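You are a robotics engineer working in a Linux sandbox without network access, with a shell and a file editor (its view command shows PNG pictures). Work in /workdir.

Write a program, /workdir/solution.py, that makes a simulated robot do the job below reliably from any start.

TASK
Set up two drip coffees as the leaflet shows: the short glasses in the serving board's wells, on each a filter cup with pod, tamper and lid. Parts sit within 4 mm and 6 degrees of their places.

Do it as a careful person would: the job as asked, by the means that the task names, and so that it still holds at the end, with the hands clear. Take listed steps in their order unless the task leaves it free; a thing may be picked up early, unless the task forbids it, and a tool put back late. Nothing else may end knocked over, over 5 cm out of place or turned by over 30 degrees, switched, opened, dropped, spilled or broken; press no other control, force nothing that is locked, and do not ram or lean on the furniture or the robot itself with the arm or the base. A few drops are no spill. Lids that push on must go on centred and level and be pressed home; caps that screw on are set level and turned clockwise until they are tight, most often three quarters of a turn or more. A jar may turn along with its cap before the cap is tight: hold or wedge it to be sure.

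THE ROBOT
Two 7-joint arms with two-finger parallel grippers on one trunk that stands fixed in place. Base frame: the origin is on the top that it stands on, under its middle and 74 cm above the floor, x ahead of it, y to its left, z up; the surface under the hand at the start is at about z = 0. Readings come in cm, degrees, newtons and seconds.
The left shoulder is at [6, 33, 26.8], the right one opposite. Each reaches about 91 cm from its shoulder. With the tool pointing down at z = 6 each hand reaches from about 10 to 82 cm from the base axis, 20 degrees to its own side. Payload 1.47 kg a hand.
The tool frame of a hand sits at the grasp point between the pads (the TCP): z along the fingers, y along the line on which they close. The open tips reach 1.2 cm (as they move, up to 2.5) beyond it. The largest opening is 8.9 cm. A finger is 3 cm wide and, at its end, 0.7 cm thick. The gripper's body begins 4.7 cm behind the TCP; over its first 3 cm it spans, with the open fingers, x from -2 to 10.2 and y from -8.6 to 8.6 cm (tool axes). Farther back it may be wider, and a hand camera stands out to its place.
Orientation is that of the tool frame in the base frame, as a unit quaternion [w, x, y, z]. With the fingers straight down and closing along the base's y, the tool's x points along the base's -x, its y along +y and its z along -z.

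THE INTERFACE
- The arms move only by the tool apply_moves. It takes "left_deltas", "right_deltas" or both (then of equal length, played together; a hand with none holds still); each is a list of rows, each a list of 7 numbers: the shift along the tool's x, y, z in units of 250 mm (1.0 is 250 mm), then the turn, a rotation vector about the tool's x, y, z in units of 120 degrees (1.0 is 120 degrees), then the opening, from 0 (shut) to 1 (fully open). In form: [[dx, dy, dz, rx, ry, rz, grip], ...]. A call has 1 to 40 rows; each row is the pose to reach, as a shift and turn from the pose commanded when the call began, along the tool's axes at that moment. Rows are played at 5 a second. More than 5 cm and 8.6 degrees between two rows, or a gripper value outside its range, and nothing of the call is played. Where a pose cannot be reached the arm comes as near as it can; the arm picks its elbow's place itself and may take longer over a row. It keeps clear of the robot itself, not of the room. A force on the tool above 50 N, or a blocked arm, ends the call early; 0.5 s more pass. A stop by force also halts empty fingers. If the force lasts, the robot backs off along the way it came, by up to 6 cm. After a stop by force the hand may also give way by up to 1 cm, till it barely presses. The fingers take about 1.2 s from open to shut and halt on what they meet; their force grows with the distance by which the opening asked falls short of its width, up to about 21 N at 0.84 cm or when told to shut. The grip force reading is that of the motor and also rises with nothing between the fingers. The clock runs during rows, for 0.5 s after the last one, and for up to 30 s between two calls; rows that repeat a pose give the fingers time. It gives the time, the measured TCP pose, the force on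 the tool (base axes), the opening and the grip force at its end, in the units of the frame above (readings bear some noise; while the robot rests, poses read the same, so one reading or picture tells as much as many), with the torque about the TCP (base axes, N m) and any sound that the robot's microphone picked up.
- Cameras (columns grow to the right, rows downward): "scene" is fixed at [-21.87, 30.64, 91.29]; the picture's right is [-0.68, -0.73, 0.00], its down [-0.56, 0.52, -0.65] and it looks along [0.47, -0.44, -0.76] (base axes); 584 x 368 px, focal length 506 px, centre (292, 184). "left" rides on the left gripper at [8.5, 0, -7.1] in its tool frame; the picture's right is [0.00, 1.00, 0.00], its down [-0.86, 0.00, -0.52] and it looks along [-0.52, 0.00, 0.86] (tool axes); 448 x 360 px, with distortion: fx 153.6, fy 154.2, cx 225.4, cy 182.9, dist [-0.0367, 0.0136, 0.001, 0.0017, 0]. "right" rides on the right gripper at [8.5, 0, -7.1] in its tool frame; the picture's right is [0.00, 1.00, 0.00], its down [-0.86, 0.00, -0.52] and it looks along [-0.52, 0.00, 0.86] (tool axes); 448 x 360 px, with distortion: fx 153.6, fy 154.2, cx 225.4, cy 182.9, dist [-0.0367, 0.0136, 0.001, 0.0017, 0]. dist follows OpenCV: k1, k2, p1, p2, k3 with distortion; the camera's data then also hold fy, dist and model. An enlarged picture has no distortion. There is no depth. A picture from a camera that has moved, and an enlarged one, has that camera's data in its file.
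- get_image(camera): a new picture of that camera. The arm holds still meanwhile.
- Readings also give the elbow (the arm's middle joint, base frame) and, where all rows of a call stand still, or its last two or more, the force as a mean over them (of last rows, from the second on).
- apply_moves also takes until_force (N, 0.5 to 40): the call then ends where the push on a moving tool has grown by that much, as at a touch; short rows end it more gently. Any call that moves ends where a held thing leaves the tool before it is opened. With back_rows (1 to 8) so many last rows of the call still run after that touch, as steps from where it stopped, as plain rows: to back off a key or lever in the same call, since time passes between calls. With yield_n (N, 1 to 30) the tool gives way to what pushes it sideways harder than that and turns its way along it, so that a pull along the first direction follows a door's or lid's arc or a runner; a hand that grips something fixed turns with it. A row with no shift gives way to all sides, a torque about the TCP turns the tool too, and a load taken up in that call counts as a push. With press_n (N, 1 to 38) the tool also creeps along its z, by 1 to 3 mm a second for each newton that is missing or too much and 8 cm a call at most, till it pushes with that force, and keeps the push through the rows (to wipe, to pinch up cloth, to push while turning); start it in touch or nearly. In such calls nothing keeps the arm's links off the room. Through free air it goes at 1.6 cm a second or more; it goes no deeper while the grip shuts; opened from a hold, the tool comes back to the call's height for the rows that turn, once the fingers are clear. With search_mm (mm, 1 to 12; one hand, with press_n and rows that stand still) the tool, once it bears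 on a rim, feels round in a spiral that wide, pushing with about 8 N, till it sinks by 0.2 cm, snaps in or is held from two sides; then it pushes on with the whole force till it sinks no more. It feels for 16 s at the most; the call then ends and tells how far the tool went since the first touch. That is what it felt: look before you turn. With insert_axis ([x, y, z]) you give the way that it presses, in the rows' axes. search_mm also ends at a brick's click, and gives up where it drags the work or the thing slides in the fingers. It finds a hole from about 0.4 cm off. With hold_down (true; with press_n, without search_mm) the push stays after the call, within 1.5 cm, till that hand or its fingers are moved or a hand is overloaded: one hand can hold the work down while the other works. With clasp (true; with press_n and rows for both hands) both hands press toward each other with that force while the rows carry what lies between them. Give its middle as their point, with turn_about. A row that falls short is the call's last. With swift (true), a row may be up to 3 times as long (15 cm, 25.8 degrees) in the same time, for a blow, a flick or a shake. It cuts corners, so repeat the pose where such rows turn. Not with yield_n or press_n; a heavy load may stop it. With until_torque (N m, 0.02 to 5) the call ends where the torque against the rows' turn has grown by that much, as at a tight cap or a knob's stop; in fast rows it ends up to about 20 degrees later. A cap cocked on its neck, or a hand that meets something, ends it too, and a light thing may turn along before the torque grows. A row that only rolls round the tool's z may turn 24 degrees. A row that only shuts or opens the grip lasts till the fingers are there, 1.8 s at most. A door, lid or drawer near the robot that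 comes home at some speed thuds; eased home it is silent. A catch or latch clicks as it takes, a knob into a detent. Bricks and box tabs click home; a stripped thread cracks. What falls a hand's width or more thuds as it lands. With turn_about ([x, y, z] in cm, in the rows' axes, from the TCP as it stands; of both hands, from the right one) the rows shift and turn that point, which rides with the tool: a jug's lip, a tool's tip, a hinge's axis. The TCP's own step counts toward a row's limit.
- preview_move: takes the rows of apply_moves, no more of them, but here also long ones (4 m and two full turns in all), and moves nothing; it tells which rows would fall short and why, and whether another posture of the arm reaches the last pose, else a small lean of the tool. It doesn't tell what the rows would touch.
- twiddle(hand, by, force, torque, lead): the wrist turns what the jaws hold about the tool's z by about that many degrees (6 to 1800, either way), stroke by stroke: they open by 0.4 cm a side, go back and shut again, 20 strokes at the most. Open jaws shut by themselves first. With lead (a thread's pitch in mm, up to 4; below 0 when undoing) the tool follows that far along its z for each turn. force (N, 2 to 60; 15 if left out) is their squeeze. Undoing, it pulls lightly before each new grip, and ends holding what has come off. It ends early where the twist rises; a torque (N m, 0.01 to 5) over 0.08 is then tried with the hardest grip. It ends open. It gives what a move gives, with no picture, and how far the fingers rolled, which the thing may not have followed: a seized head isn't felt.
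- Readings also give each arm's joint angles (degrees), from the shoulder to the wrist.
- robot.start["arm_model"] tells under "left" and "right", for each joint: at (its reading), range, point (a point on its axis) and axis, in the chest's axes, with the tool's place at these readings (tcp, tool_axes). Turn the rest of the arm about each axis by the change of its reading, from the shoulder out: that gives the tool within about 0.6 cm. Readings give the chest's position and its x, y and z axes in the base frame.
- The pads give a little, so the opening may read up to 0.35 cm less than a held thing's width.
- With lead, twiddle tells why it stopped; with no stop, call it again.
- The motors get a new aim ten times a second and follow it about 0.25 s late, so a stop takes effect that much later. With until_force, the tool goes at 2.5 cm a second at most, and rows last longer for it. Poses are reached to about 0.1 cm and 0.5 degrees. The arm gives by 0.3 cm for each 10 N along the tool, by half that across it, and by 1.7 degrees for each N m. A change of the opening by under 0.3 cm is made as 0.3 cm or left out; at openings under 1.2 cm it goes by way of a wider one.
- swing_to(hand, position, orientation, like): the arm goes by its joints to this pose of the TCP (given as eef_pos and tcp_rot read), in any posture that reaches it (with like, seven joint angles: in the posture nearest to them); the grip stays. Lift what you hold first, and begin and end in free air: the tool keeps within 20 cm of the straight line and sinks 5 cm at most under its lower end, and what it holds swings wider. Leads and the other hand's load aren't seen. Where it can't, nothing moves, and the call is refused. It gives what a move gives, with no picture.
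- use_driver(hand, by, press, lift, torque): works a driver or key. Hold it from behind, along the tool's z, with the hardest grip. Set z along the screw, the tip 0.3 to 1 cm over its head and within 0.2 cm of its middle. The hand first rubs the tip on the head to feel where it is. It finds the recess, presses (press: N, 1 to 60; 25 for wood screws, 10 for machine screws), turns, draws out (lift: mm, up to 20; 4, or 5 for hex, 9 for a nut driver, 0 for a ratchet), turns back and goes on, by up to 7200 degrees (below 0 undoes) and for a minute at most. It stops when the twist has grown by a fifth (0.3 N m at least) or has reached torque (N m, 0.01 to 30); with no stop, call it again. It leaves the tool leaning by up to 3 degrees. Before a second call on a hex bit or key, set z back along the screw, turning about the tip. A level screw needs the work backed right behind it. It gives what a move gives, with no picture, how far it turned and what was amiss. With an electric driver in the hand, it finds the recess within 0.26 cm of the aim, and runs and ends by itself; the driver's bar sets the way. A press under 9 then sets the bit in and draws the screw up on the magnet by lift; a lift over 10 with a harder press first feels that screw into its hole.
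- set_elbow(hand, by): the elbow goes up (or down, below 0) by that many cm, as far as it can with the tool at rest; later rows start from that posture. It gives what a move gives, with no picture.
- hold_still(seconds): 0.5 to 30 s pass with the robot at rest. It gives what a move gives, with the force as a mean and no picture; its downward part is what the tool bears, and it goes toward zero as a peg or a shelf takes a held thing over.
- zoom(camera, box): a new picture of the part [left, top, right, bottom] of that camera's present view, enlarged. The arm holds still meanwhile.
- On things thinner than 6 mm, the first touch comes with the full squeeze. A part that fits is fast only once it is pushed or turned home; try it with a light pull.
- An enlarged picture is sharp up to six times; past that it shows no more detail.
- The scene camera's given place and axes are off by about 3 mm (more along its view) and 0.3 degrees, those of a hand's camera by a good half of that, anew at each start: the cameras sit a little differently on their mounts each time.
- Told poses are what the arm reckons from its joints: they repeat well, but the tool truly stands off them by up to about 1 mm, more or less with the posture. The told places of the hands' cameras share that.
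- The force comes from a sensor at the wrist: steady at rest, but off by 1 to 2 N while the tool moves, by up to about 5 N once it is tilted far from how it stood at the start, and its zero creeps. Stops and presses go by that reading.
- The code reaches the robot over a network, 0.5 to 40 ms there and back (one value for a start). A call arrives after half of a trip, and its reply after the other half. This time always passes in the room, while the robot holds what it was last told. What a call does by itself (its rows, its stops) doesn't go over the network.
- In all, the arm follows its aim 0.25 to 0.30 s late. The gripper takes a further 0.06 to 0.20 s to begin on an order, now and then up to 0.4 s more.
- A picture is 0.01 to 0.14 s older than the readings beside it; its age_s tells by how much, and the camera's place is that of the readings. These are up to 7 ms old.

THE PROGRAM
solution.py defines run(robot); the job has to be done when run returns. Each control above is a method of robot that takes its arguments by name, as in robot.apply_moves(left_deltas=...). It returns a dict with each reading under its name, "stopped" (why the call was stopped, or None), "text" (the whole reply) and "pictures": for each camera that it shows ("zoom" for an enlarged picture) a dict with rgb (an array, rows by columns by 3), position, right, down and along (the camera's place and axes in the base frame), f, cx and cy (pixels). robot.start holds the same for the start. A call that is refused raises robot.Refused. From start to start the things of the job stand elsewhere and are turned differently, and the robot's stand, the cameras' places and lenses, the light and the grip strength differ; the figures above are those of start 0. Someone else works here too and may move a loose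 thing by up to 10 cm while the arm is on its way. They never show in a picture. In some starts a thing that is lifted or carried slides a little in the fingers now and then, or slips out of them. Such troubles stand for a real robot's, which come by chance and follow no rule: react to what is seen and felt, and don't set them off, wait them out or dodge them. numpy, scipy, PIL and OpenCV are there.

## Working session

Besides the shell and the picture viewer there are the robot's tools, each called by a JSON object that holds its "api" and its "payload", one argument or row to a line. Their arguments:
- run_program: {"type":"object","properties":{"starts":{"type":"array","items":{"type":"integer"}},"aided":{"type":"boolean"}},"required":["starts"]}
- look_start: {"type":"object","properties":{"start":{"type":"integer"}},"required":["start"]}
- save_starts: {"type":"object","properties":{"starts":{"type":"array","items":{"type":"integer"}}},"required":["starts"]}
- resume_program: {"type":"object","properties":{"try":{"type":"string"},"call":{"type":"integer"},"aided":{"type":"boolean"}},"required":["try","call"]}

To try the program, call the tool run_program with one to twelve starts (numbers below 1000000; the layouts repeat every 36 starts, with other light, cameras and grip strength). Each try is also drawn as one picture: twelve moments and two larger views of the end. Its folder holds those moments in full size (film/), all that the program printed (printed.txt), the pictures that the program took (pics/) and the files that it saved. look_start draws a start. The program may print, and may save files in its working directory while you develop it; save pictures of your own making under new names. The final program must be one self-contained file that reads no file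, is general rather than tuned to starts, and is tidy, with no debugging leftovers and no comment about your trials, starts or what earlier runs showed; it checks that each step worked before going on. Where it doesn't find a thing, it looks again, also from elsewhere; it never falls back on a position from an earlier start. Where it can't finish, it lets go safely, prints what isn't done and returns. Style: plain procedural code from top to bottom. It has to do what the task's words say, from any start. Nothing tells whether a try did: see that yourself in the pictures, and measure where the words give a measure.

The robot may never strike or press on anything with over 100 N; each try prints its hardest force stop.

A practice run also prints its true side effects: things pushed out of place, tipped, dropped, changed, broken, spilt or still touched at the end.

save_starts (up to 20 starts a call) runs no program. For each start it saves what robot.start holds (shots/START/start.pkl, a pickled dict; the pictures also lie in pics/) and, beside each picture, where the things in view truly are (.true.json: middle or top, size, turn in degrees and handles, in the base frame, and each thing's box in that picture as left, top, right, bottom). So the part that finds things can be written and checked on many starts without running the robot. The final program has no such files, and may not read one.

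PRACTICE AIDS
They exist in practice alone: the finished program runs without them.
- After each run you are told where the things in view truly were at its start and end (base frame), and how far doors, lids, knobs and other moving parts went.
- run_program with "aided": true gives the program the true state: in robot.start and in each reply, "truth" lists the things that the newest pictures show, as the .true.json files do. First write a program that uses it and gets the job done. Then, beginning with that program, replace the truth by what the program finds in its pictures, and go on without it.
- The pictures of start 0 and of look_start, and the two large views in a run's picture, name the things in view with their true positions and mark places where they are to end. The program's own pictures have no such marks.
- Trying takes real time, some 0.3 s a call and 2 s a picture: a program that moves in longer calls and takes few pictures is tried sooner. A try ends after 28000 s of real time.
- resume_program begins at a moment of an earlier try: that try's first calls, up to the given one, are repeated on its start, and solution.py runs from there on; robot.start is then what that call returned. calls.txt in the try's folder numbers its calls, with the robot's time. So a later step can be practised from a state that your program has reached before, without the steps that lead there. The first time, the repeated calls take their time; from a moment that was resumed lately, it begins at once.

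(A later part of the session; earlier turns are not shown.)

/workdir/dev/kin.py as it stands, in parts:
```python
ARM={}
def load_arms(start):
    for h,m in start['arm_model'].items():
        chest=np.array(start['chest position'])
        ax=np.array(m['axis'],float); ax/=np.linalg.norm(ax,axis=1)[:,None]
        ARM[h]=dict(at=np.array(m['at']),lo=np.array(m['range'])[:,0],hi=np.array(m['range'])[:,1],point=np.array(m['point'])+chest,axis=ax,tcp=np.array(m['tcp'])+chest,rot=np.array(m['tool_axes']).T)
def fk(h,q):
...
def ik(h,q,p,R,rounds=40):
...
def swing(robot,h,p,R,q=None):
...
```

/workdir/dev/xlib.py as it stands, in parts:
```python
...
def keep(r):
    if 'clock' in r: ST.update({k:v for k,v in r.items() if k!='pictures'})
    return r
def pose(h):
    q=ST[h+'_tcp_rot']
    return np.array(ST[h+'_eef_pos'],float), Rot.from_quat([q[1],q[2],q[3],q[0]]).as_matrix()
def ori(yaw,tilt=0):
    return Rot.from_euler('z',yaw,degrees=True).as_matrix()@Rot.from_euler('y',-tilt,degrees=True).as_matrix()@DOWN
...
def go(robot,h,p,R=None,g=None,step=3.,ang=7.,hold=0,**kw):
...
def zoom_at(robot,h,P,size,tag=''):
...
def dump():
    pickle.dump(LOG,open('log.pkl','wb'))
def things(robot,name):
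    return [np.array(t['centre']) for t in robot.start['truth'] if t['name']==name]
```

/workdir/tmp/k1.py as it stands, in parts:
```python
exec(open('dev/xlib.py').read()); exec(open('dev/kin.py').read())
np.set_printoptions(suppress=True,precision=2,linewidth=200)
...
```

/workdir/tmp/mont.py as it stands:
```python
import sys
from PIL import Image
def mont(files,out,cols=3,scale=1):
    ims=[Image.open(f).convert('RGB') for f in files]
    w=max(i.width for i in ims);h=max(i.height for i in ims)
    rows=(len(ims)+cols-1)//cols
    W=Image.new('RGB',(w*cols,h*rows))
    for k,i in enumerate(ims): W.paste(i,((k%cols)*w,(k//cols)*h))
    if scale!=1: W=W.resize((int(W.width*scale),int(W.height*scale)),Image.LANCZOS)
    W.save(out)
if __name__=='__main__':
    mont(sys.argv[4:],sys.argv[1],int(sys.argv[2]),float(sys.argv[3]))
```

{"api": "run_program", "payload": {
  "starts": [0],
  "aided": true
}}

```text
start 0: the program crashed; ended at 17 s after 12 calls; force stops 0; side effects: cf filter is still touched; picture: runs/007_start0/film.png
truly, at the start (base frame, cm): serving board middle [32.7, -3.4, 1.2], turned -79.0 degrees; short glass middle [12.6, 1.3, 3.9], turned 133.0 degrees; filter cup middle [31.4, 33.1, 2.9], turned 34.0 degrees; coffee pod middle [19.3, -9.1, 0.8], turned -12.0 degrees; coffee tamper middle [41.5, 10.0, 1.5], turned 23.0 degrees; filter lid middle [45.6, -9.4, 1.5], turned -164.0 degrees; short glass middle [16.7, -18.3, 3.9], turned -152.0 degrees; filter cup middle [36.1, -40.8, 2.9], turned -76.0 degrees; coffee pod middle [38.9, -29.5, 0.8], turned 129.0 degrees; coffee tamper middle [32.1, -21.2, 1.5], turned -157.0 degrees; filter lid middle [49.7, -28.9, 1.5], turned -73.0 degrees; coffee leaflet middle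 [66.4, -0.4, 13.3], turned -84.0 degrees
truly, at the end (base frame, cm): serving board middle [32.7, -3.4, 1.2], turned -79.0 degrees; short glass middle [12.6, 1.3, 3.9], turned 133.0 degrees; filter cup middle [38.8, 5.4, 31.5], turned -7.0 degrees; coffee pod middle [19.3, -9.1, 0.8], turned -12.0 degrees; coffee tamper middle [41.5, 10.0, 1.5], turned 23.0 degrees; filter lid middle [45.6, -9.4, 1.5], turned -164.0 degrees; short glass middle [16.7, -18.3, 3.9], turned -152.0 degrees; filter cup middle [36.1, -40.8, 2.9], turned -76.0 degrees; coffee pod middle [38.9, -29.5, 0.8], turned 129.0 degrees; coffee tamper middle [32.1, -21.2, 1.5], turned -157.0 degrees; filter lid middle [49.7, -28.9, 1.5], turned -73.0 degrees; coffee leaflet middle [66.4, -0.4, 13.3], turned -84.0 degrees
..........................................................................................................................................................................................................................................................................................................................................................................................................................................................................................................................................................................................................................................................................................................................................................................................................................................................................................................................................................................................................................................................................................................................................................................................................................................................................................................................................................................................................................................................................................................................................................................................................................................................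...........................................................................................................................................................................
Traceback (most recent call last):
  File "solution.py", line 109, in run
    zoom_at(robot,'right',spot+f*(e+tip-2.5),11,nm)
    ~~~~~~~^^^^^^^^^^^^^^^^^^^^^^^^^^^^^^^^^^^^^^^^
  File "solution.py", line 37, in zoom_at
    r=robot.zoom(camera=h,box=[int(round(b)) for b in box])
Refused: 3198 is not a number from 0 to 360
```

```bash
cd /workdir; grep -v '^\.\.\.' runs/007_start0/printed.txt | head -14 | tail -6| cut -c1-250; python3 - <<'E'
s=open('dev/xlib.py').read()
s=s.replace("ST={}\n","ST={}\n_f=open('dev.log','w')\ndef print(*a): _f.write(' '.join(str(x) for x in a)+'\\n'); _f.flush()\n")
open('dev/xlib.py','w').write(s)
E
cat > tmp/k2.py <<'E'
exec(open('dev/xlib.py').read()); exec(open('dev/kin.py').read()); del print
np.set_printoptions(suppress=True,precision=2,linewidth=200)
st=pickle.load(open('shots/0/start.pkl','rb')); load_arms(st)
f=np.array([np.cos(np.radians(-40)),np.sin(np.radians(-40)),0])
for r,z in((58,34),(66,30),(70,25),(62,20)):
  p=np.array([6,33,z])+f*r; R=ori(140,-90); print(R[:,2],R[:,0])
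  print(ik('left',[40,0,0,120,0,160,0],p,R))
  print(ik('left',[40,0,0,120,170,60,170],p,R))
E
python3 tmp/k2.py
```

```text
REFUSED left [50.4305777  -4.28168136 34.        ] [ 40.  13.   0. 142.   0. -65.  -0.] it found no way there; nothing moved
REFUSED right [ 60.31255102 -12.57364153  43.9       ] [  21.   35.   -0.   32.    0.  113. -119.] it found no way there; nothing moved
Traceback (most recent call last):
[ 0.77 -0.64 -0.  ] [ 0. -0.  1.]
(array([[ 39.97,  55.14,   0.07, 140.3 ,   0.01, 175.  ,  -0.05]]), array([45.36]))
(array([[ 55.18,  -7.44, -15.  , 135.47, 172.  ,  38.55, 172.  ]]), array([4.9]))
[ 0.77 -0.64 -0.  ] [ 0. -0.  1.]
(array([[ 39.93,  78.68,   0.23, 105.38,  -0.07, 175.  ,  -0.22]]), array([51.85]))
(array([[ 20.31,  11.4 ,  20.29, 121.35, 172.  ,  42.26, 172.  ]]), array([4.33]))
[ 0.77 -0.64 -0.  ] [ 0. -0.  1.]
(array([[ 40.02, 102.81,  -0.04,  29.31,  -0.03, 169.99,  -0.08]]), array([69.71]))
(array([[ 20.25,  23.76,  21.09, 113.97, 172.  ,  46.26, 171.97]]), array([3.12]))
[ 0.77 -0.64 -0.  ] [ 0. -0.  1.]
(array([[ 39.94,  86.16,   0.16, 106.48,  -0.09, 175.  ,  -0.18]]), array([46.95]))
(array([[ 13.36,  18.65,  26.47, 133.4 , 172.  ,  60.04, 172.  ]]), array([3.1]))
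```

```bash
cd /workdir; cat dev/xlib.py dev/kin.py > solution.py; cat >> solution.py <<'E'
def near(robot,name,xy):
    return min(things(robot,name),key=lambda p:np.linalg.norm(p[:2]-xy))
def run(robot):
    keep(robot.start); load_arms(robot.start)
    try:
        swing(robot,'right',[35,-45,28],ori(150))
        swing(robot,'left',[40,30,25],ori(170))
        f=np.array([np.cos(np.radians(-60)),np.sin(np.radians(-60)),0])
        spot=np.array([6,33,24.])+f*60
        for nm,xy,tip,g0,yaw,e in (('filter cup',[31,33],3.3,1,180,2.1),('filter lid',[45,-9],1.6,.4,150,2.5),('coffee pod',[19,-9],.8,.8,130,2.3),('coffee tamper',[41,10],1.4,.4,180,2.5),('short glass',[12,1],5.3,1,200,2.1)):
            P=near(robot,nm,xy)
            swing(robot,'left',[P[0],P[1],20],ori(yaw))
            go(robot,'left',[P[0],P[1],tip+e+4],ori(yaw),g=g0,hold=2)
            go(robot,'left',[P[0],P[1],tip+e],ori(yaw),step=1)
            go(robot,'left',[P[0],P[1],tip+e],ori(yaw),g=0,hold=1)
            go(robot,'left',[P[0],P[1],20],ori(yaw))
            zoom_at(robot,'left',[P[0],P[1],20-e],10,nm)
            swing(robot,'left',spot-f*15,ori(120))
            go(robot,'left',spot,ori(120,-75))
            p,Rl=pose('left'); O=p+Rl[:,2]*(e+tip-1.5)
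            for t in(10,45):
                R=ori(120,t)
                al=R@[-.517,0,.856]
                C=O-al*20 if t>20 else O-np.array([0,0,-1.])*13+f*5
                if t<20: R=ori(-60,-10)
                if swing(robot,'right',C-R@[8.5,0,-7.1],R):
                    zoom_at(robot,'right',O,11,nm)
                swing(robot,'right',[45,-50,33],ori(150))
            go(robot,'left',spot-f*15,ori(120))
            swing(robot,'left',[P[0],P[1],20],ori(yaw))
            go(robot,'left',[P[0],P[1],tip+e+1],ori(yaw))
            go(robot,'left',[P[0],P[1],tip+e-.5],ori(yaw),step=.15,until_force=2)
            go(robot,'left',pose('left')[0],ori(yaw),g=g0,hold=1)
            go(robot,'left',[P[0],P[1],20],ori(yaw))
    finally:
        dump()
E
```

```text
(no output)
```

{"api": "run_program", "payload": {
  "starts": [0],
  "aided": true
}}

```text
start 0: the program ran to its end; ended at 191 s after 102 calls; force stops 0; side effects: none; picture: runs/008_start0/film.png
truly, at the start (base frame, cm): serving board middle [32.7, -3.4, 1.2], turned -79.0 degrees; short glass middle [12.6, 1.3, 3.9], turned 133.0 degrees; filter cup middle [31.4, 33.1, 2.9], turned 34.0 degrees; coffee pod middle [19.3, -9.1, 0.8], turned -12.0 degrees; coffee tamper middle [41.5, 10.0, 1.5], turned 23.0 degrees; filter lid middle [45.6, -9.4, 1.5], turned -164.0 degrees; short glass middle [16.7, -18.3, 3.9], turned -152.0 degrees; filter cup middle [36.1, -40.8, 2.9], turned -76.0 degrees; coffee pod middle [38.9, -29.5, 0.8], turned 129.0 degrees; coffee tamper middle [32.1, -21.2, 1.5], turned -157.0 degrees; filter lid middle [49.7, -28.9, 1.5], turned -73.0 degrees; coffee leaflet middle [66.4, -0.4, 13.3], turned -84.0 degrees
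truly, at the end (base frame, cm): serving board middle [32.7, -3.4, 1.2], turned -79.0 degrees; short glass middle [11.7, 0.9, 3.9], turned 131.0 degrees; filter cup middle [30.5, 24.6, 2.9], turned 21.0 degrees; coffee pod middle [19.3, -9.1, 0.8], turned -9.0 degrees; coffee tamper middle [41.4, 9.9, 1.5], turned 23.0 degrees; filter lid middle [45.7, -9.5, 1.5], turned -164.0 degrees; short glass middle [16.7, -18.3, 3.9], turned -152.0 degrees; filter cup middle [36.1, -40.8, 2.9], turned -76.0 degrees; coffee pod middle [38.9, -29.5, 0.8], turned 129.0 degrees; coffee tamper middle [32.1, -21.2, 1.5], turned -157.0 degrees; filter lid middle [49.7, -28.9, 1.5], turned -73.0 degrees
```

```bash
cd /workdir; head -24 runs/008_start0/dev.log | tail -17| cut -c1-190; python3 tmp/mont.py tmp/m.png 4 1 $(ls runs/008_start0/pics/*.png | tail -n +4)
```

```text
left swing [28.5 -6.  24. ] err [ 7.15 25.63 -0.91] 35.52 q [22.6, -28.5, 1.5, 143.1, 0.4, 65.8, -0.7] dq [-37.4, -24.4, 1.5, 23.5, 0.4, 1.3, -0.7] span 60 dt 1.5 stopped (left hand): the he
left go [ 36.   -18.96  24.  ] err [ 1.53  1.04 -0.17] 2.05 F [0.9, -0.9, 1.2] op 0.0 17.5 q [70.4, 20.5, -13.5, 139.8, -1.6, -54.5, 5.3] t 20.7 
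right swing [ 45.6 -31.6  27.3] err [-0.04  0.02  0.02] 0.31 q [3.1, -11.6, -5.3, 121.1, 7.5, 75.7, -124.2] dq [2.1, -0.2, -1.8, 0.2, -0.5, -0.2, 0.5] span 132 dt 3.5 
right swing [ 45. -50.  33.] err [-0.04 -0.04  0.05] 0.12 q [-22.0, -10.5, -1.5, 111.3, -0.2, 79.2, 6.6] dq [1.6, -0.0, -1.5, -0.1, -0.2, 0.1, 0.2] span 131 dt 3.4 
right swing [ 43.7 -28.4  28.6] err [0.05 0.04 0.06] 0.25 q [-16.2, 2.5, 2.8, 109.8, 31.2, 100.4, 43.1] dq [-18.1, -0.1, 18.6, -0.0, -0.6, -0.4, 0.7] span 36 dt 1.7 
right swing [ 45. -50.  33.] err [ 0.   -0.05 -0.03] 0.15 q [-20.5, -10.5, -2.8, 111.5, -0.5, 78.9, 6.8] dq [3.1, -0.0, -2.8, 0.1, -0.5, -0.2, 0.4] span 37 dt 1.7 
left go [28.5  -5.97 24.  ] err [0.03 0.   0.01] 0.41 F [0.0, -0.3, -0.2] op 0.0 17.1 q [39.7, -4.6, 19.8, 119.9, 1.7, 64.1, -1.4] t 34.7 
left swing [31.4 33.1 20. ] err [-0.1   0.01 -0.07] 0.47 q [0.0, -44.4, -0.5, 158.3, 0.0, 66.0, -0.5] dq [0.2, -0.2, -0.5, 0.2, 0.0, -0.1, -0.3] span 40 dt 1.6 
left go [31.4 33.1  6.4] err [0.07 0.09 0.05] 0.34 F [-0.4, 0.0, -0.4] op 0.0 17.0 q [-0.3, -24.3, 0.1, 171.4, -0.5, 32.9, 0.2] t 37.9 
left go [31.4 33.1  4.9] err [0.03 0.01 0.  ] 0.36 F [0.1, 0.2, -0.4] op 0.0 17.2 q [-0.3, -20.2, 0.2, 172.1, -0.6, 28.0, 0.4] t 40.7 
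left go [31.43 33.11  4.9 ] err [0.03 0.01 0.  ] 0.28 F [-0.3, -0.1, -0.2] op 4.32 0.0 q [0.0, -19.9, -0.3, 171.7, -0.1, 28.4, -0.3] t 41.7 
left go [31.4 33.1 20. ] err [-0.11  0.   -0.01] 0.38 F [-0.1, 0.4, -0.1] op 8.87 0.0 q [-0.1, -44.6, -0.1, 158.3, 0.0, 66.1, 0.1] t 43.5 
left swing [45.6 -9.4 20. ] err [-0.08 -0.13  0.  ] 0.02 q [46.0, 22.5, 1.3, 92.0, -0.6, 65.4, 17.5] dq [-1.0, 0.0, 1.3, -0.1, -0.6, -0.0, 0.5] span 67 dt 2.1 
left go [45.6 -9.4  8.1] err [ 0.06  0.08 -0.03] 0.23 F [-0.1, 0.1, -0.6] op 3.6 0.1 q [45.5, 30.5, 1.6, 100.5, -1.2, 48.8, 17.6] t 47.4 
left go [45.6 -9.4  4.1] err [-0.02  0.01 -0.05] 0.26 F [-0.3, 0.3, -0.5] op 3.6 0.1 q [45.5, 34.8, 1.7, 100.9, -1.4, 44.6, 17.8] t 48.8 
left go [45.6 -9.4  4.1] err [-0.04  0.03  0.07] 0.26 F [-0.1, 0.0, -0.2] op 1.56 21.1 q [45.5, 34.7, 1.7, 101.0, -1.4, 44.6, 17.8] t 49.8 
left go [45.6 -9.4 20. ] err [-0.02  0.09  0.05] 0.12 F [0.0, -0.1, -0.3] op 1.56 21.1 q [44.7, 22.2, 2.7, 92.5, -1.1, 65.2, 17.6] t 51.7 
```

View /workdir/tmp/m.png

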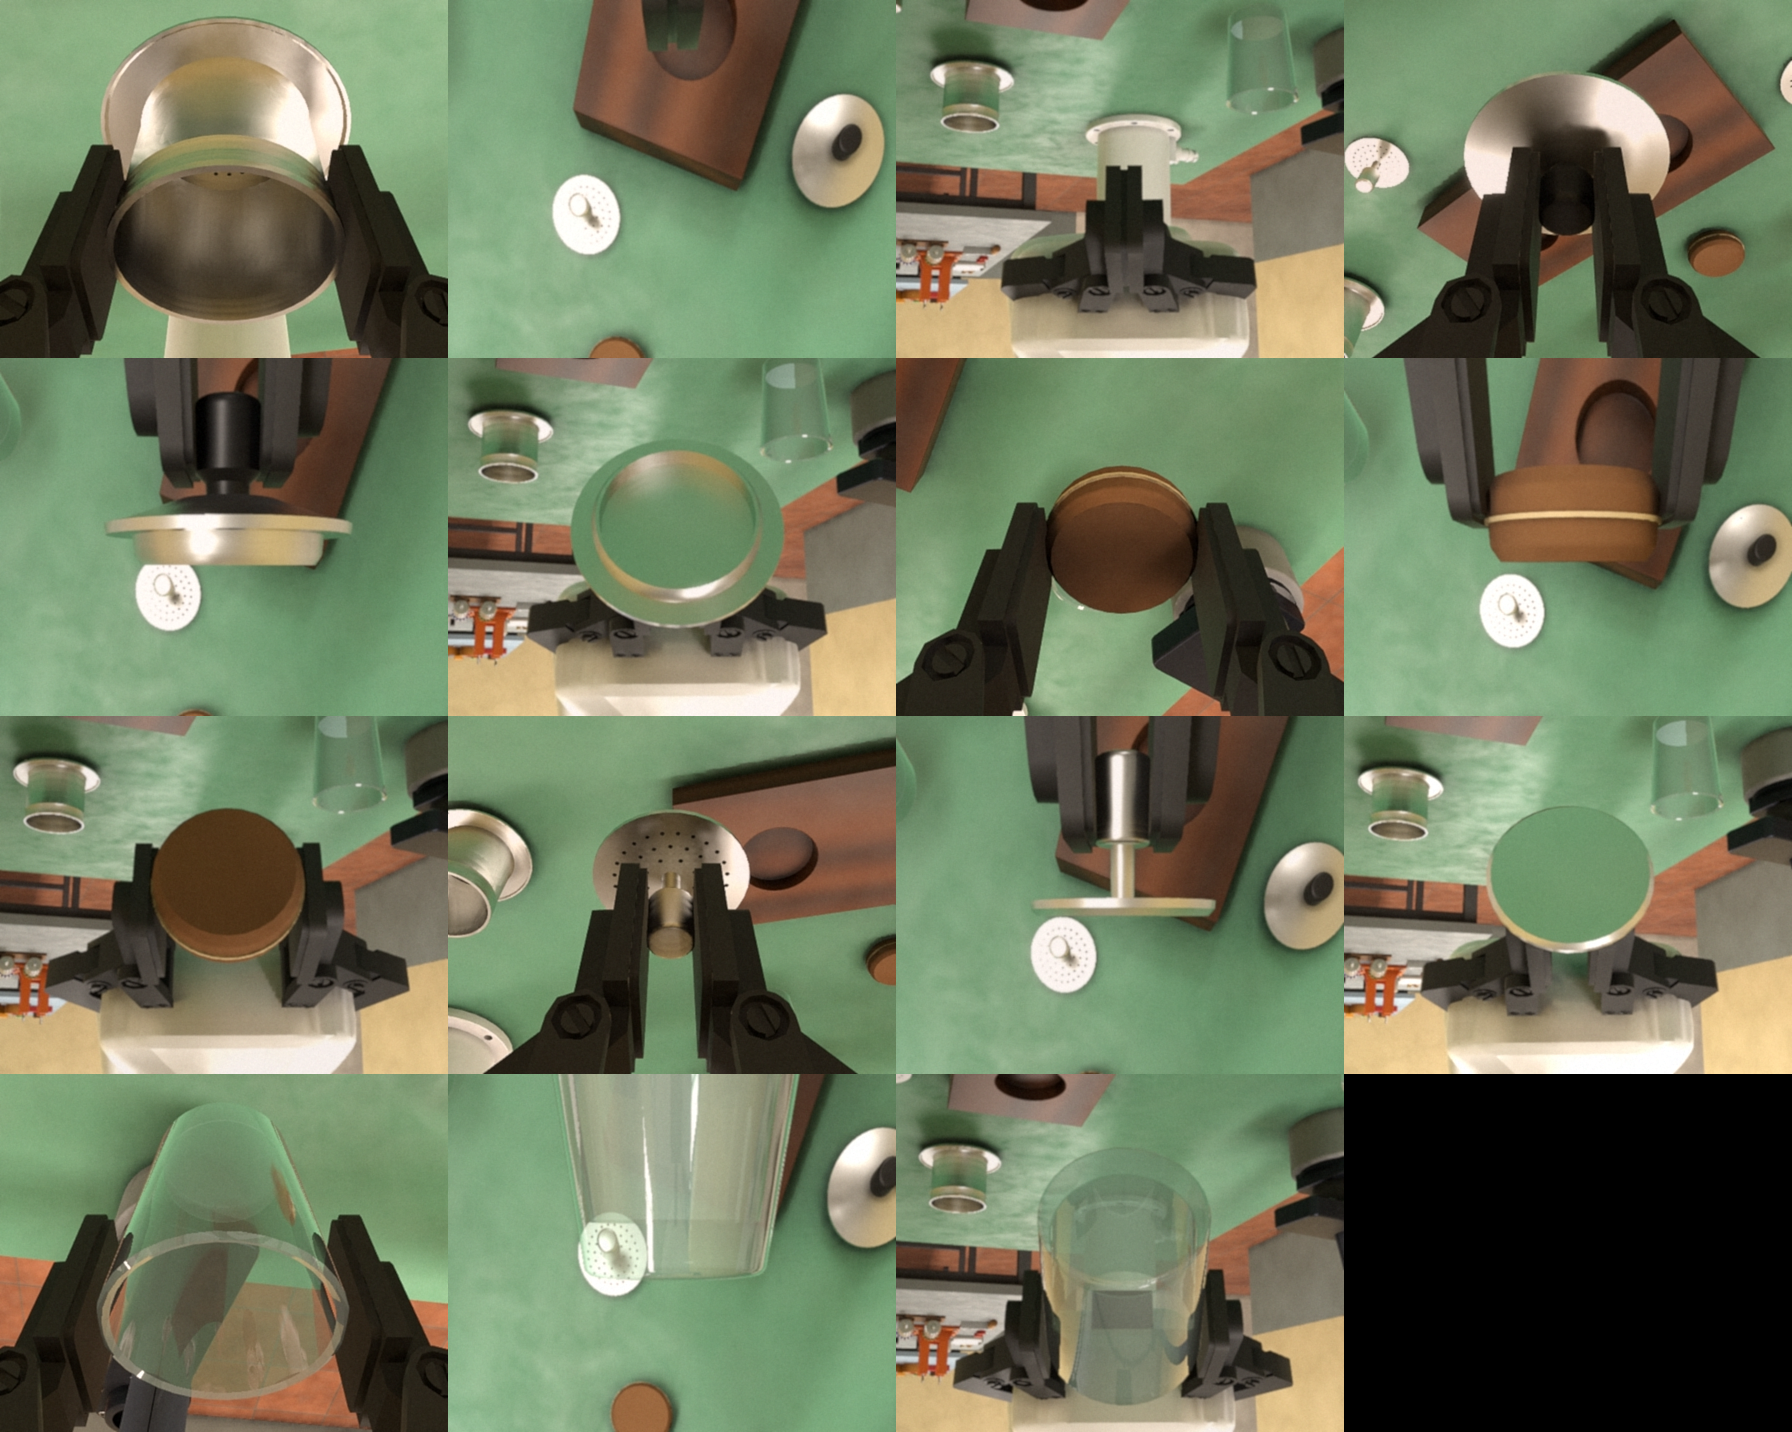

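```bash
cd /workdir; grep -n "the he" runs/008_start0/dev.log | cut -c150-; grep -n "op 5\.\|op 4\.\|op 1\." runs/008_start0/dev.log | cut -c1-100; cat > tmp/rect.py <<'E'
import pickle,numpy as np,cv2
from scipy.spatial.transform import Rotation as Rot
def proj(c,P):
    d=P-c['position']; z=d@c['along']
    return np.stack([c['cx']+c['f']*(d@c['right'])/z,c['cy']+c['f']*(d@c['down'])/z],-1)
def plane(c,O,U,V,half,n,grid=1):
    a=np.linspace(-half,half,n); P=O+a[None,:,None]*U+a[:,None,None]*V
    uv=proj(c,P).astype(np.float32)
    im=cv2.remap(np.ascontiguousarray(c['rgb'][...,::-1]),uv[...,0],uv[...,1],cv2.INTER_CUBIC)
    if grid:
      for k in range(-int(half),int(half)+1):
        x=int(round((k+half)/(2*half)*(n-1)))
        im[::4,x if x<n else n-1]=(0,255,255) if k else (0,0,255); im[x if x<n else n-1,::4]=(0,255,255) if k else (0,0,255)
    return im
def tool(s,h):
    q=s[h+'_tcp_rot']; return np.array(s[h+'_eef_pos']),Rot.from_quat([q[1],q[2],q[3],q[0]]).as_matrix()
if __name__=='__main__':
    L=pickle.load(open('runs/008_start0/log.pkl','rb'))
    ims=[]
    for k,dz in((4,2),(7,2),(10,2),(13,5)):
        tag,h,c,s,_=L[k]; p,R=tool(s,'left')
        ims.append(plane(c,p+R[:,2]*dz,R[:,1],R[:,2],4,641))
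    cv2.imwrite('tmp/m.png',np.vstack([np.hstack(ims[:2]),np.hstack(ims[2:])]))
E
python3 tmp/rect.py
```

```text
 span 60 dt 1.5 stopped (left hand): the held thing left the tool; the commanded pose is now the measured one
6:left go [31.4 33.1  5.4] err [0.05 0.02 0.1 ] 0.16 F [-0.3, -0.3, 0.1] op 5.85 20.8 q [0.3, -21.8,
7:left go [31.4 33.1 20. ] err [-0.06 -0.02 -0.06] 0.11 F [-0.4, 0.3, -0.7] op 5.85 20.6 q [0.3, -44
18:left go [31.43 33.11  4.9 ] err [0.03 0.01 0.  ] 0.28 F [-0.3, -0.1, -0.2] op 4.32 0.0 q [0.0, -1
23:left go [45.6 -9.4  4.1] err [-0.04  0.03  0.07] 0.26 F [-0.1, 0.0, -0.2] op 1.56 21.1 q [45.5, 3
24:left go [45.6 -9.4 20. ] err [-0.02  0.09  0.05] 0.12 F [0.0, -0.1, -0.3] op 1.56 21.1 q [44.7, 2
26:left go [ 36.   -18.96  24.  ] err [-0.    0.02  0.07] 0.24 F [1.1, -0.6, 1.1] op 1.56 21.2 q [65
31:left go [28.5  -5.97 24.  ] err [-0.02  0.09 -0.14] 0.36 F [-0.1, 0.1, -0.4] op 1.56 20.9 q [56.0
33:left go [45.6 -9.4  5.1] err [-0.05 -0.11  0.21] 0.26 F [0.0, -0.1, -0.6] op 1.56 20.8 q [48.0, 3
34:left go [45.6 -9.4  3.6] err [ 0.02 -0.02  0.56] 0.26 F [0.1, 0.0, 0.2] op 1.56 20.5 q [47.8, 34.
40:left go [19.3 -9.1  3.1] err [ 0.05 -0.02  0.02] 0.26 F [-0.1, 0.0, 0.0] op 4.32 19.6 q [59.0, 15
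41:left go [19.3 -9.1 20. ] err [-0.08  0.04 -0.01] 0.26 F [0.0, -0.1, -1.0] op 4.32 19.3 q [56.6, -
43:left go [ 36.   -18.96  24.  ] err [-0.07 -0.01  0.12] 0.38 F [1.2, -1.2, 0.9] op 4.32 19.2 q [71
48:left go [28.5  -5.97 24.  ] err [ 0.01  0.08 -0.18] 0.11 F [-0.1, 0.0, -0.5] op 4.32 19.8 q [53.6
50:left go [19.3 -9.1  4.1] err [-0.02 -0.03  0.1 ] 0.05 F [-0.2, 0.1, -0.8] op 4.32 19.1 q [58.5, 1
51:left go [19.3 -9.1  2.6] err [ 0.08 -0.06  0.54] 0.05 F [0.1, 0.0, 0.0] op 4.32 19.5 q [58.6, 15.
57:left go [41.5 10.   3.9] err [ 0.04 -0.02 -0.04] 0.34 F [-0.1, -0.2, -0.4] op 1.36 20.2 q [33.8, 
58:left go [41.5 10.  20. ] err [-0.1   0.01  0.02] 0.4 F [-0.1, -0.2, -0.4] op 1.36 21.2 q [33.1, -
60:left go [ 36.   -18.96  24.  ] err [-0.12 -0.07  0.03] 0.34 F [0.8, -1.2, 0.7] op 1.36 21.6 q [66
65:left go [28.5  -5.97 24.  ] err [-0.    0.02 -0.16] 0.46 F [0.1, -0.2, -0.6] op 1.36 21.6 q [54.3
67:left go [41.5 10.   4.9] err [-0.12  0.   -0.01] 0.11 F [-0.3, 0.1, -0.8] op 1.36 21.1 q [37.3, 9
68:left go [41.5 10.   3.4] err [-0.02 -0.09  0.49] 0.11 F [-0.1, -0.1, -0.1] op 1.36 20.9 q [37.2, 
74:left go [12.6  1.3  7.4] err [ 0.06 -0.01  0.02] 0.25 F [-0.1, 0.2, 0.1] op 5.92 21.4 q [74.3, -1
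75:left go [12.6  1.3 20. ] err [ 0.01  0.06 -0.08] 0.32 F [-0.4, 0.5, -2.2] op 5.92 21.0 q [75.8, -
77:left go [ 36.   -18.96  24.  ] err [-0.07 -0.04  0.01] 0.26 F [1.1, -1.2, -0.5] op 5.92 20.9 q [6
82:left go [28.5  -5.97 24.  ] err [-0.02  0.06  0.11] 0.28 F [0.2, -0.3, -2.1] op 5.92 20.3 q [59.7
84:left go [12.6  1.3  8.4] err [0.01 0.04 0.02] 0.35 F [-0.3, -0.1, -1.7] op 5.92 20.6 q [74.8, -12
85:left go [12.6  1.3  6.9] err [ 0.01 -0.06  0.69] 0.27 F [-0.4, 0.2, -0.2] op 5.92 21.1 q [74.7, -
```

View /workdir/tmp/m.png

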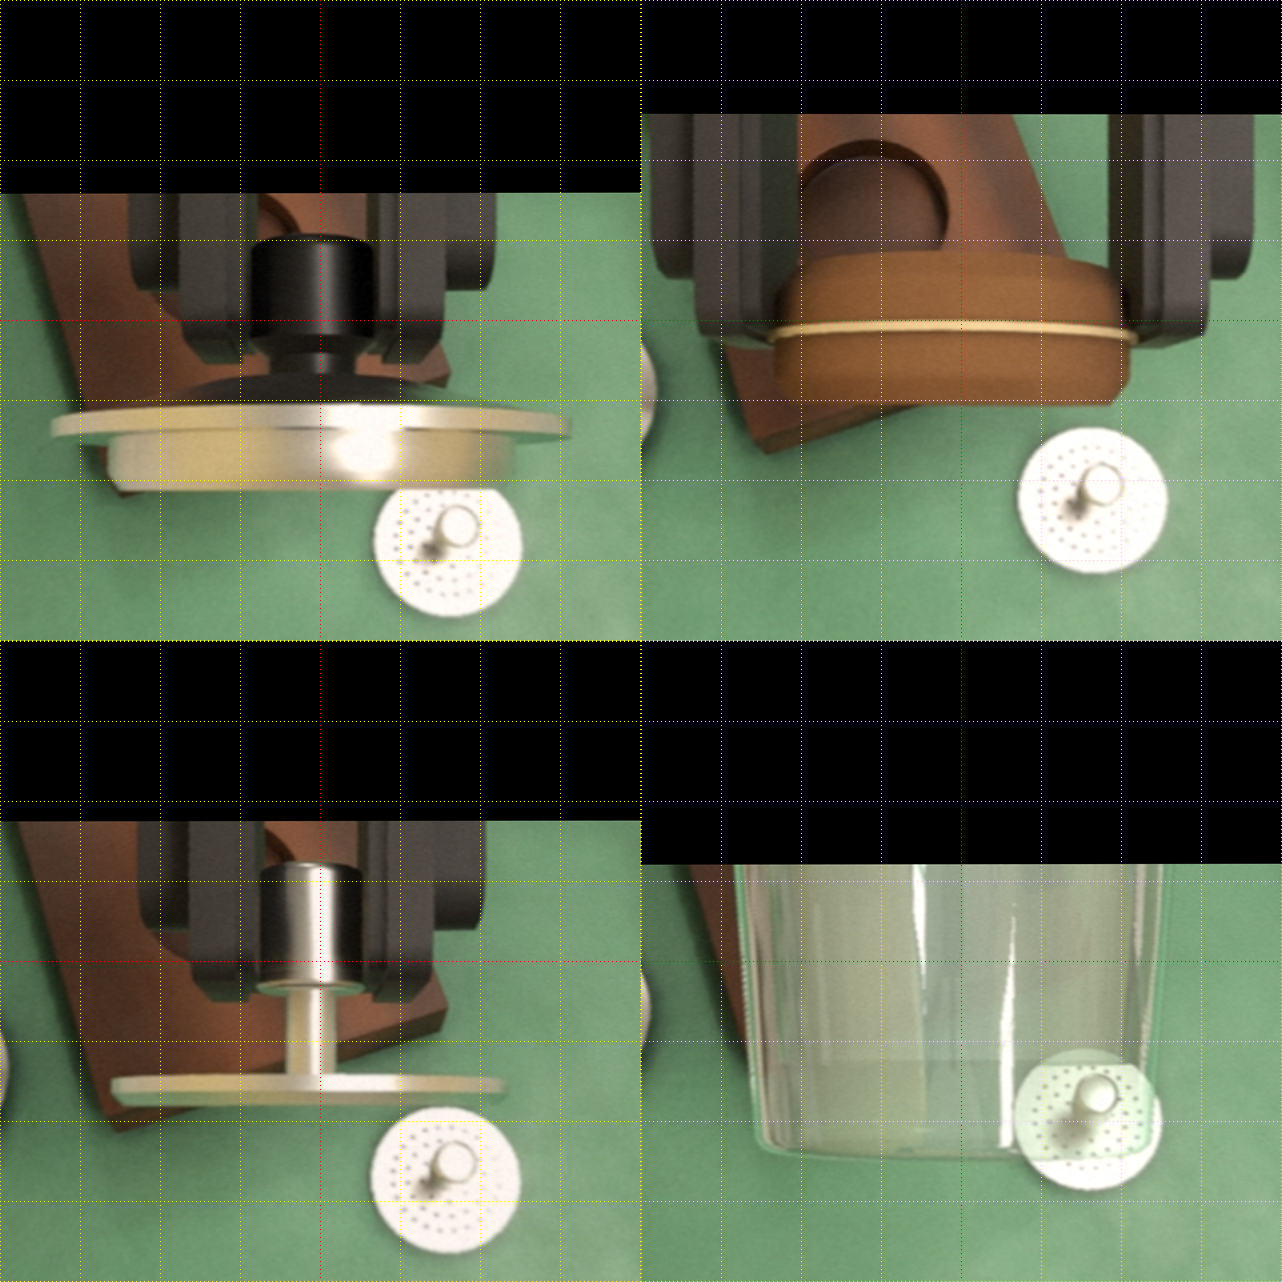

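```bash
cd /workdir
cat > tmp/ov.py <<'E'
exec(open('dev/xlib.py').read()); exec(open('dev/kin.py').read()); del print
import sys; sys.path.insert(0,'tmp')
from rect import proj
def chain(*pts,step=4.):
    out=[]
    for a,b in zip(pts,pts[1:]):
        a,b=np.array(a,float),np.array(b,float); n=int(np.ceil(np.linalg.norm(a[:3]-b[:3])/step))
        out+=[a+(b-a)*k/n for k in range(n)]
    return np.array(out+[np.array(pts[-1],float)])
LINK=[(0,chain((0,0,-25,6.3),(0,0,-21,4.8),(0,0,-12,4.8))),(1,chain((0,0,-10,4.8),(0,3,0,5.2))),(2,chain((0,-0,0,5),(0,7,0,5),(0,6,7,4.8),(0,0,17,4.6),(0,0,20,4.6))),
 (3,chain((0,0,22,4.6),(5.25,0,29.3,4.8))),(4,chain((5.25,-7,29.3,4.6),(1,-6,37,4.2),(-2.5,0,44,4.2))),(5,chain((-2.5,0,46,4),(-2.5,5,56,3.5),(-2.5,6,63.5,3.5))),(6,chain((-2.5,0,63.5,4),(-10.1,0,63.5,4.2),(-10.1,0,72,4.2)))]
def frames(h,q):
    a=ARM[h]; out=[(np.eye(3),np.zeros(3))]; R=np.eye(3);t=np.zeros(3)
    _,_,P0,A0=fk(h,np.zeros(7))
    for j in range(7):
        p=R@P0[0,j]+t; R=R@Rot.from_rotvec(A0[0,j]*q[j],degrees=True).as_matrix(); t=p-R@P0[0,j]; out.append((R,t))
    return out,P0[0,0]
if __name__=='__main__':
  ims=[]
  for s in(5,6,11,4,22,10):
    st=pickle.load(open(f'shots/{s}/start.pkl','rb')); load_arms(st); c=dict(st['pictures']['scene']); k=1.5
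    im=cv2.resize(c['rgb'][...,::-1],None,fx=k,fy=k)
    def ball(P,r,col):
        z=(P-c['position'])@c['along']
        if z>5: cv2.circle(im,tuple((proj(c,P)*k).astype(int)),int(c['f']*k*r/z),col,1)
    for h in ARM:
        F,S=frames(h,st[h+'_joint angles'])
        for j,B in LINK:
            for b in B: ball(F[j][0]@(b[:3]+S)+F[j][1],b[3],[(0,0,255),(255,0,0),(0,160,0)][j%3])
    for b in chain((0,0,0,4.5),(0,0,8,4.5),(-10,0,80,2)): ball(b[:3],b[3],(0,255,255))
    ims.append(im)
  cv2.imwrite('tmp/m.png',np.vstack([np.hstack(ims[i:i+2]) for i in(0,2,4)]))
E
python3 tmp/ov.py
```

```text
(no output)
```

View /workdir/tmp/m.png

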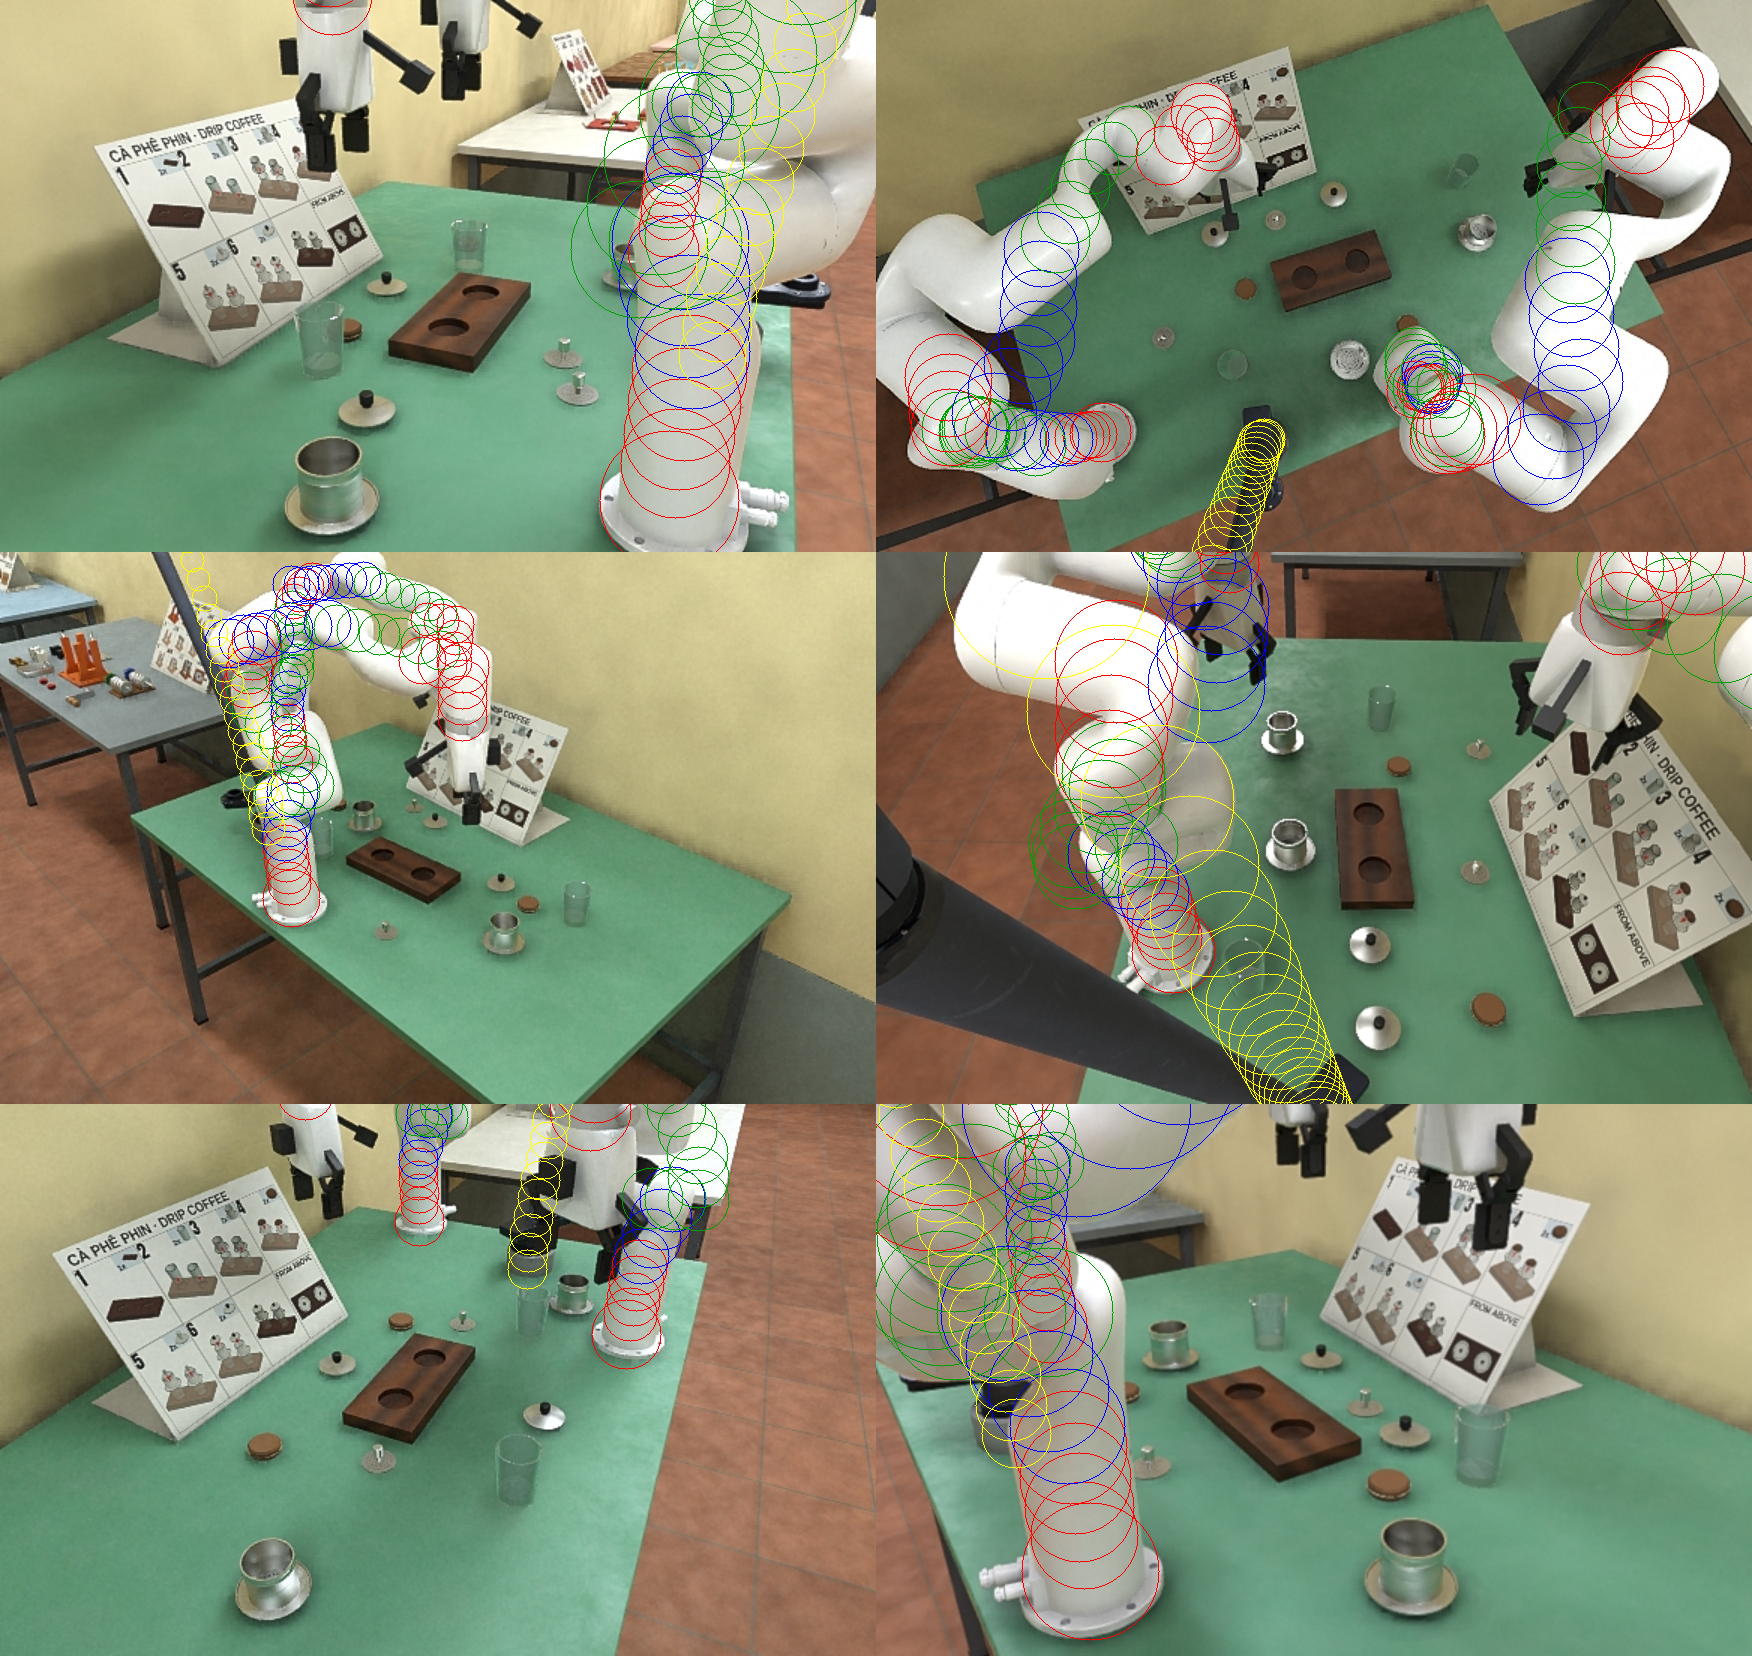

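```bash
cd /workdir; python3 - <<'E'
s=open('tmp/ov.py').read()
a=s.index('LINK=');b=s.index('def frames')
s=s[:a]+'''LINK=[(0,chain((0,0,-25,6.3),(0,0,-21,5),(0,0,-12,5))),(1,chain((0,0,-10,5),(0,0,0,5))),(2,chain((0,0,0,5),(0,-9,0,5),(0,-8,7,5),(0,0,15,4.8),(0,0,20,4.8))),
 (3,chain((0,0,22,4.8),(5.25,0,29.3,4.8))),(4,chain((5.25,0,29.3,4.8),(5.25,7,29.3,4.6),(-1,6,38,4.2),(-2.5,0,44,4.2))),(5,chain((-2.5,0,46,4),(-2.5,-6,55,3.5),(-2.5,-6,63.5,3.8))),(6,chain((-2.5,0,63.5,4),(-10.1,0,62,4.4),(-10.1,0,72,4.4)))]
HAND=np.vstack([chain((0,0,-14,4.8),(0,0,-10,4.4)),chain((0,-2.5,-8.5,3.4),(0,2.5,-8.5,3.4)),chain((4,0,-12,1.5),(9,0,-8,1.5),step=2),[(9.3,0,-8.2,2.9)],
  *[chain((0,s*4,-7.5,2.2),(0,s*6.9,-3.8,2),step=2) for s in(-1,1)],*[chain((x,s*5.1,-3,1),(x,s*5.1,.4,.9),step=1) for s in(-1,1) for x in(-.8,.8)]])
'''+s[b:]
s=s.replace("for s in(5,6,11,4,22,10)","for s in(6,11,4,22)").replace("for i in(0,2,4)","for i in(0,2)")
s=s.replace("    for b in chain((0,0,0,4.5),(0,0,8,4.5),(-10,0,80,2))","""        p,R,_,_=fk(h,st[h+'_joint angles'])
        for b in HAND: ball(R[0]@b[:3]+p[0],b[3],(255,0,255))
    t=[t for t in pickle.load(open('tmp/allt.pkl','rb'))[s] if 'leaf' in t['name']][0]
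    Rl=Rot.from_euler('z',t['yaw'],degrees=True).as_matrix()
    for X in(-21,21):
        Q=np.array([[X,-9.65,0],[X,3.8,26.5],[X,9.65,0]])@Rl.T+[*t['centre'][:2],0]
        cv2.polylines(im,[(proj(c,Q)*k).astype(int)],True,(0,0,255))
    for b in np.vstack([chain((0,0,2,4.8),(0,0,5,4.8)),chain((4.5,0,10,2.8),(-9,0,10,2.8)),chain((-2,0,12,2),(-21,0,80,2.4))])""")
open('tmp/ov.py','w').write(s)
E
python3 tmp/ov.py
```

```text
(no output)
```

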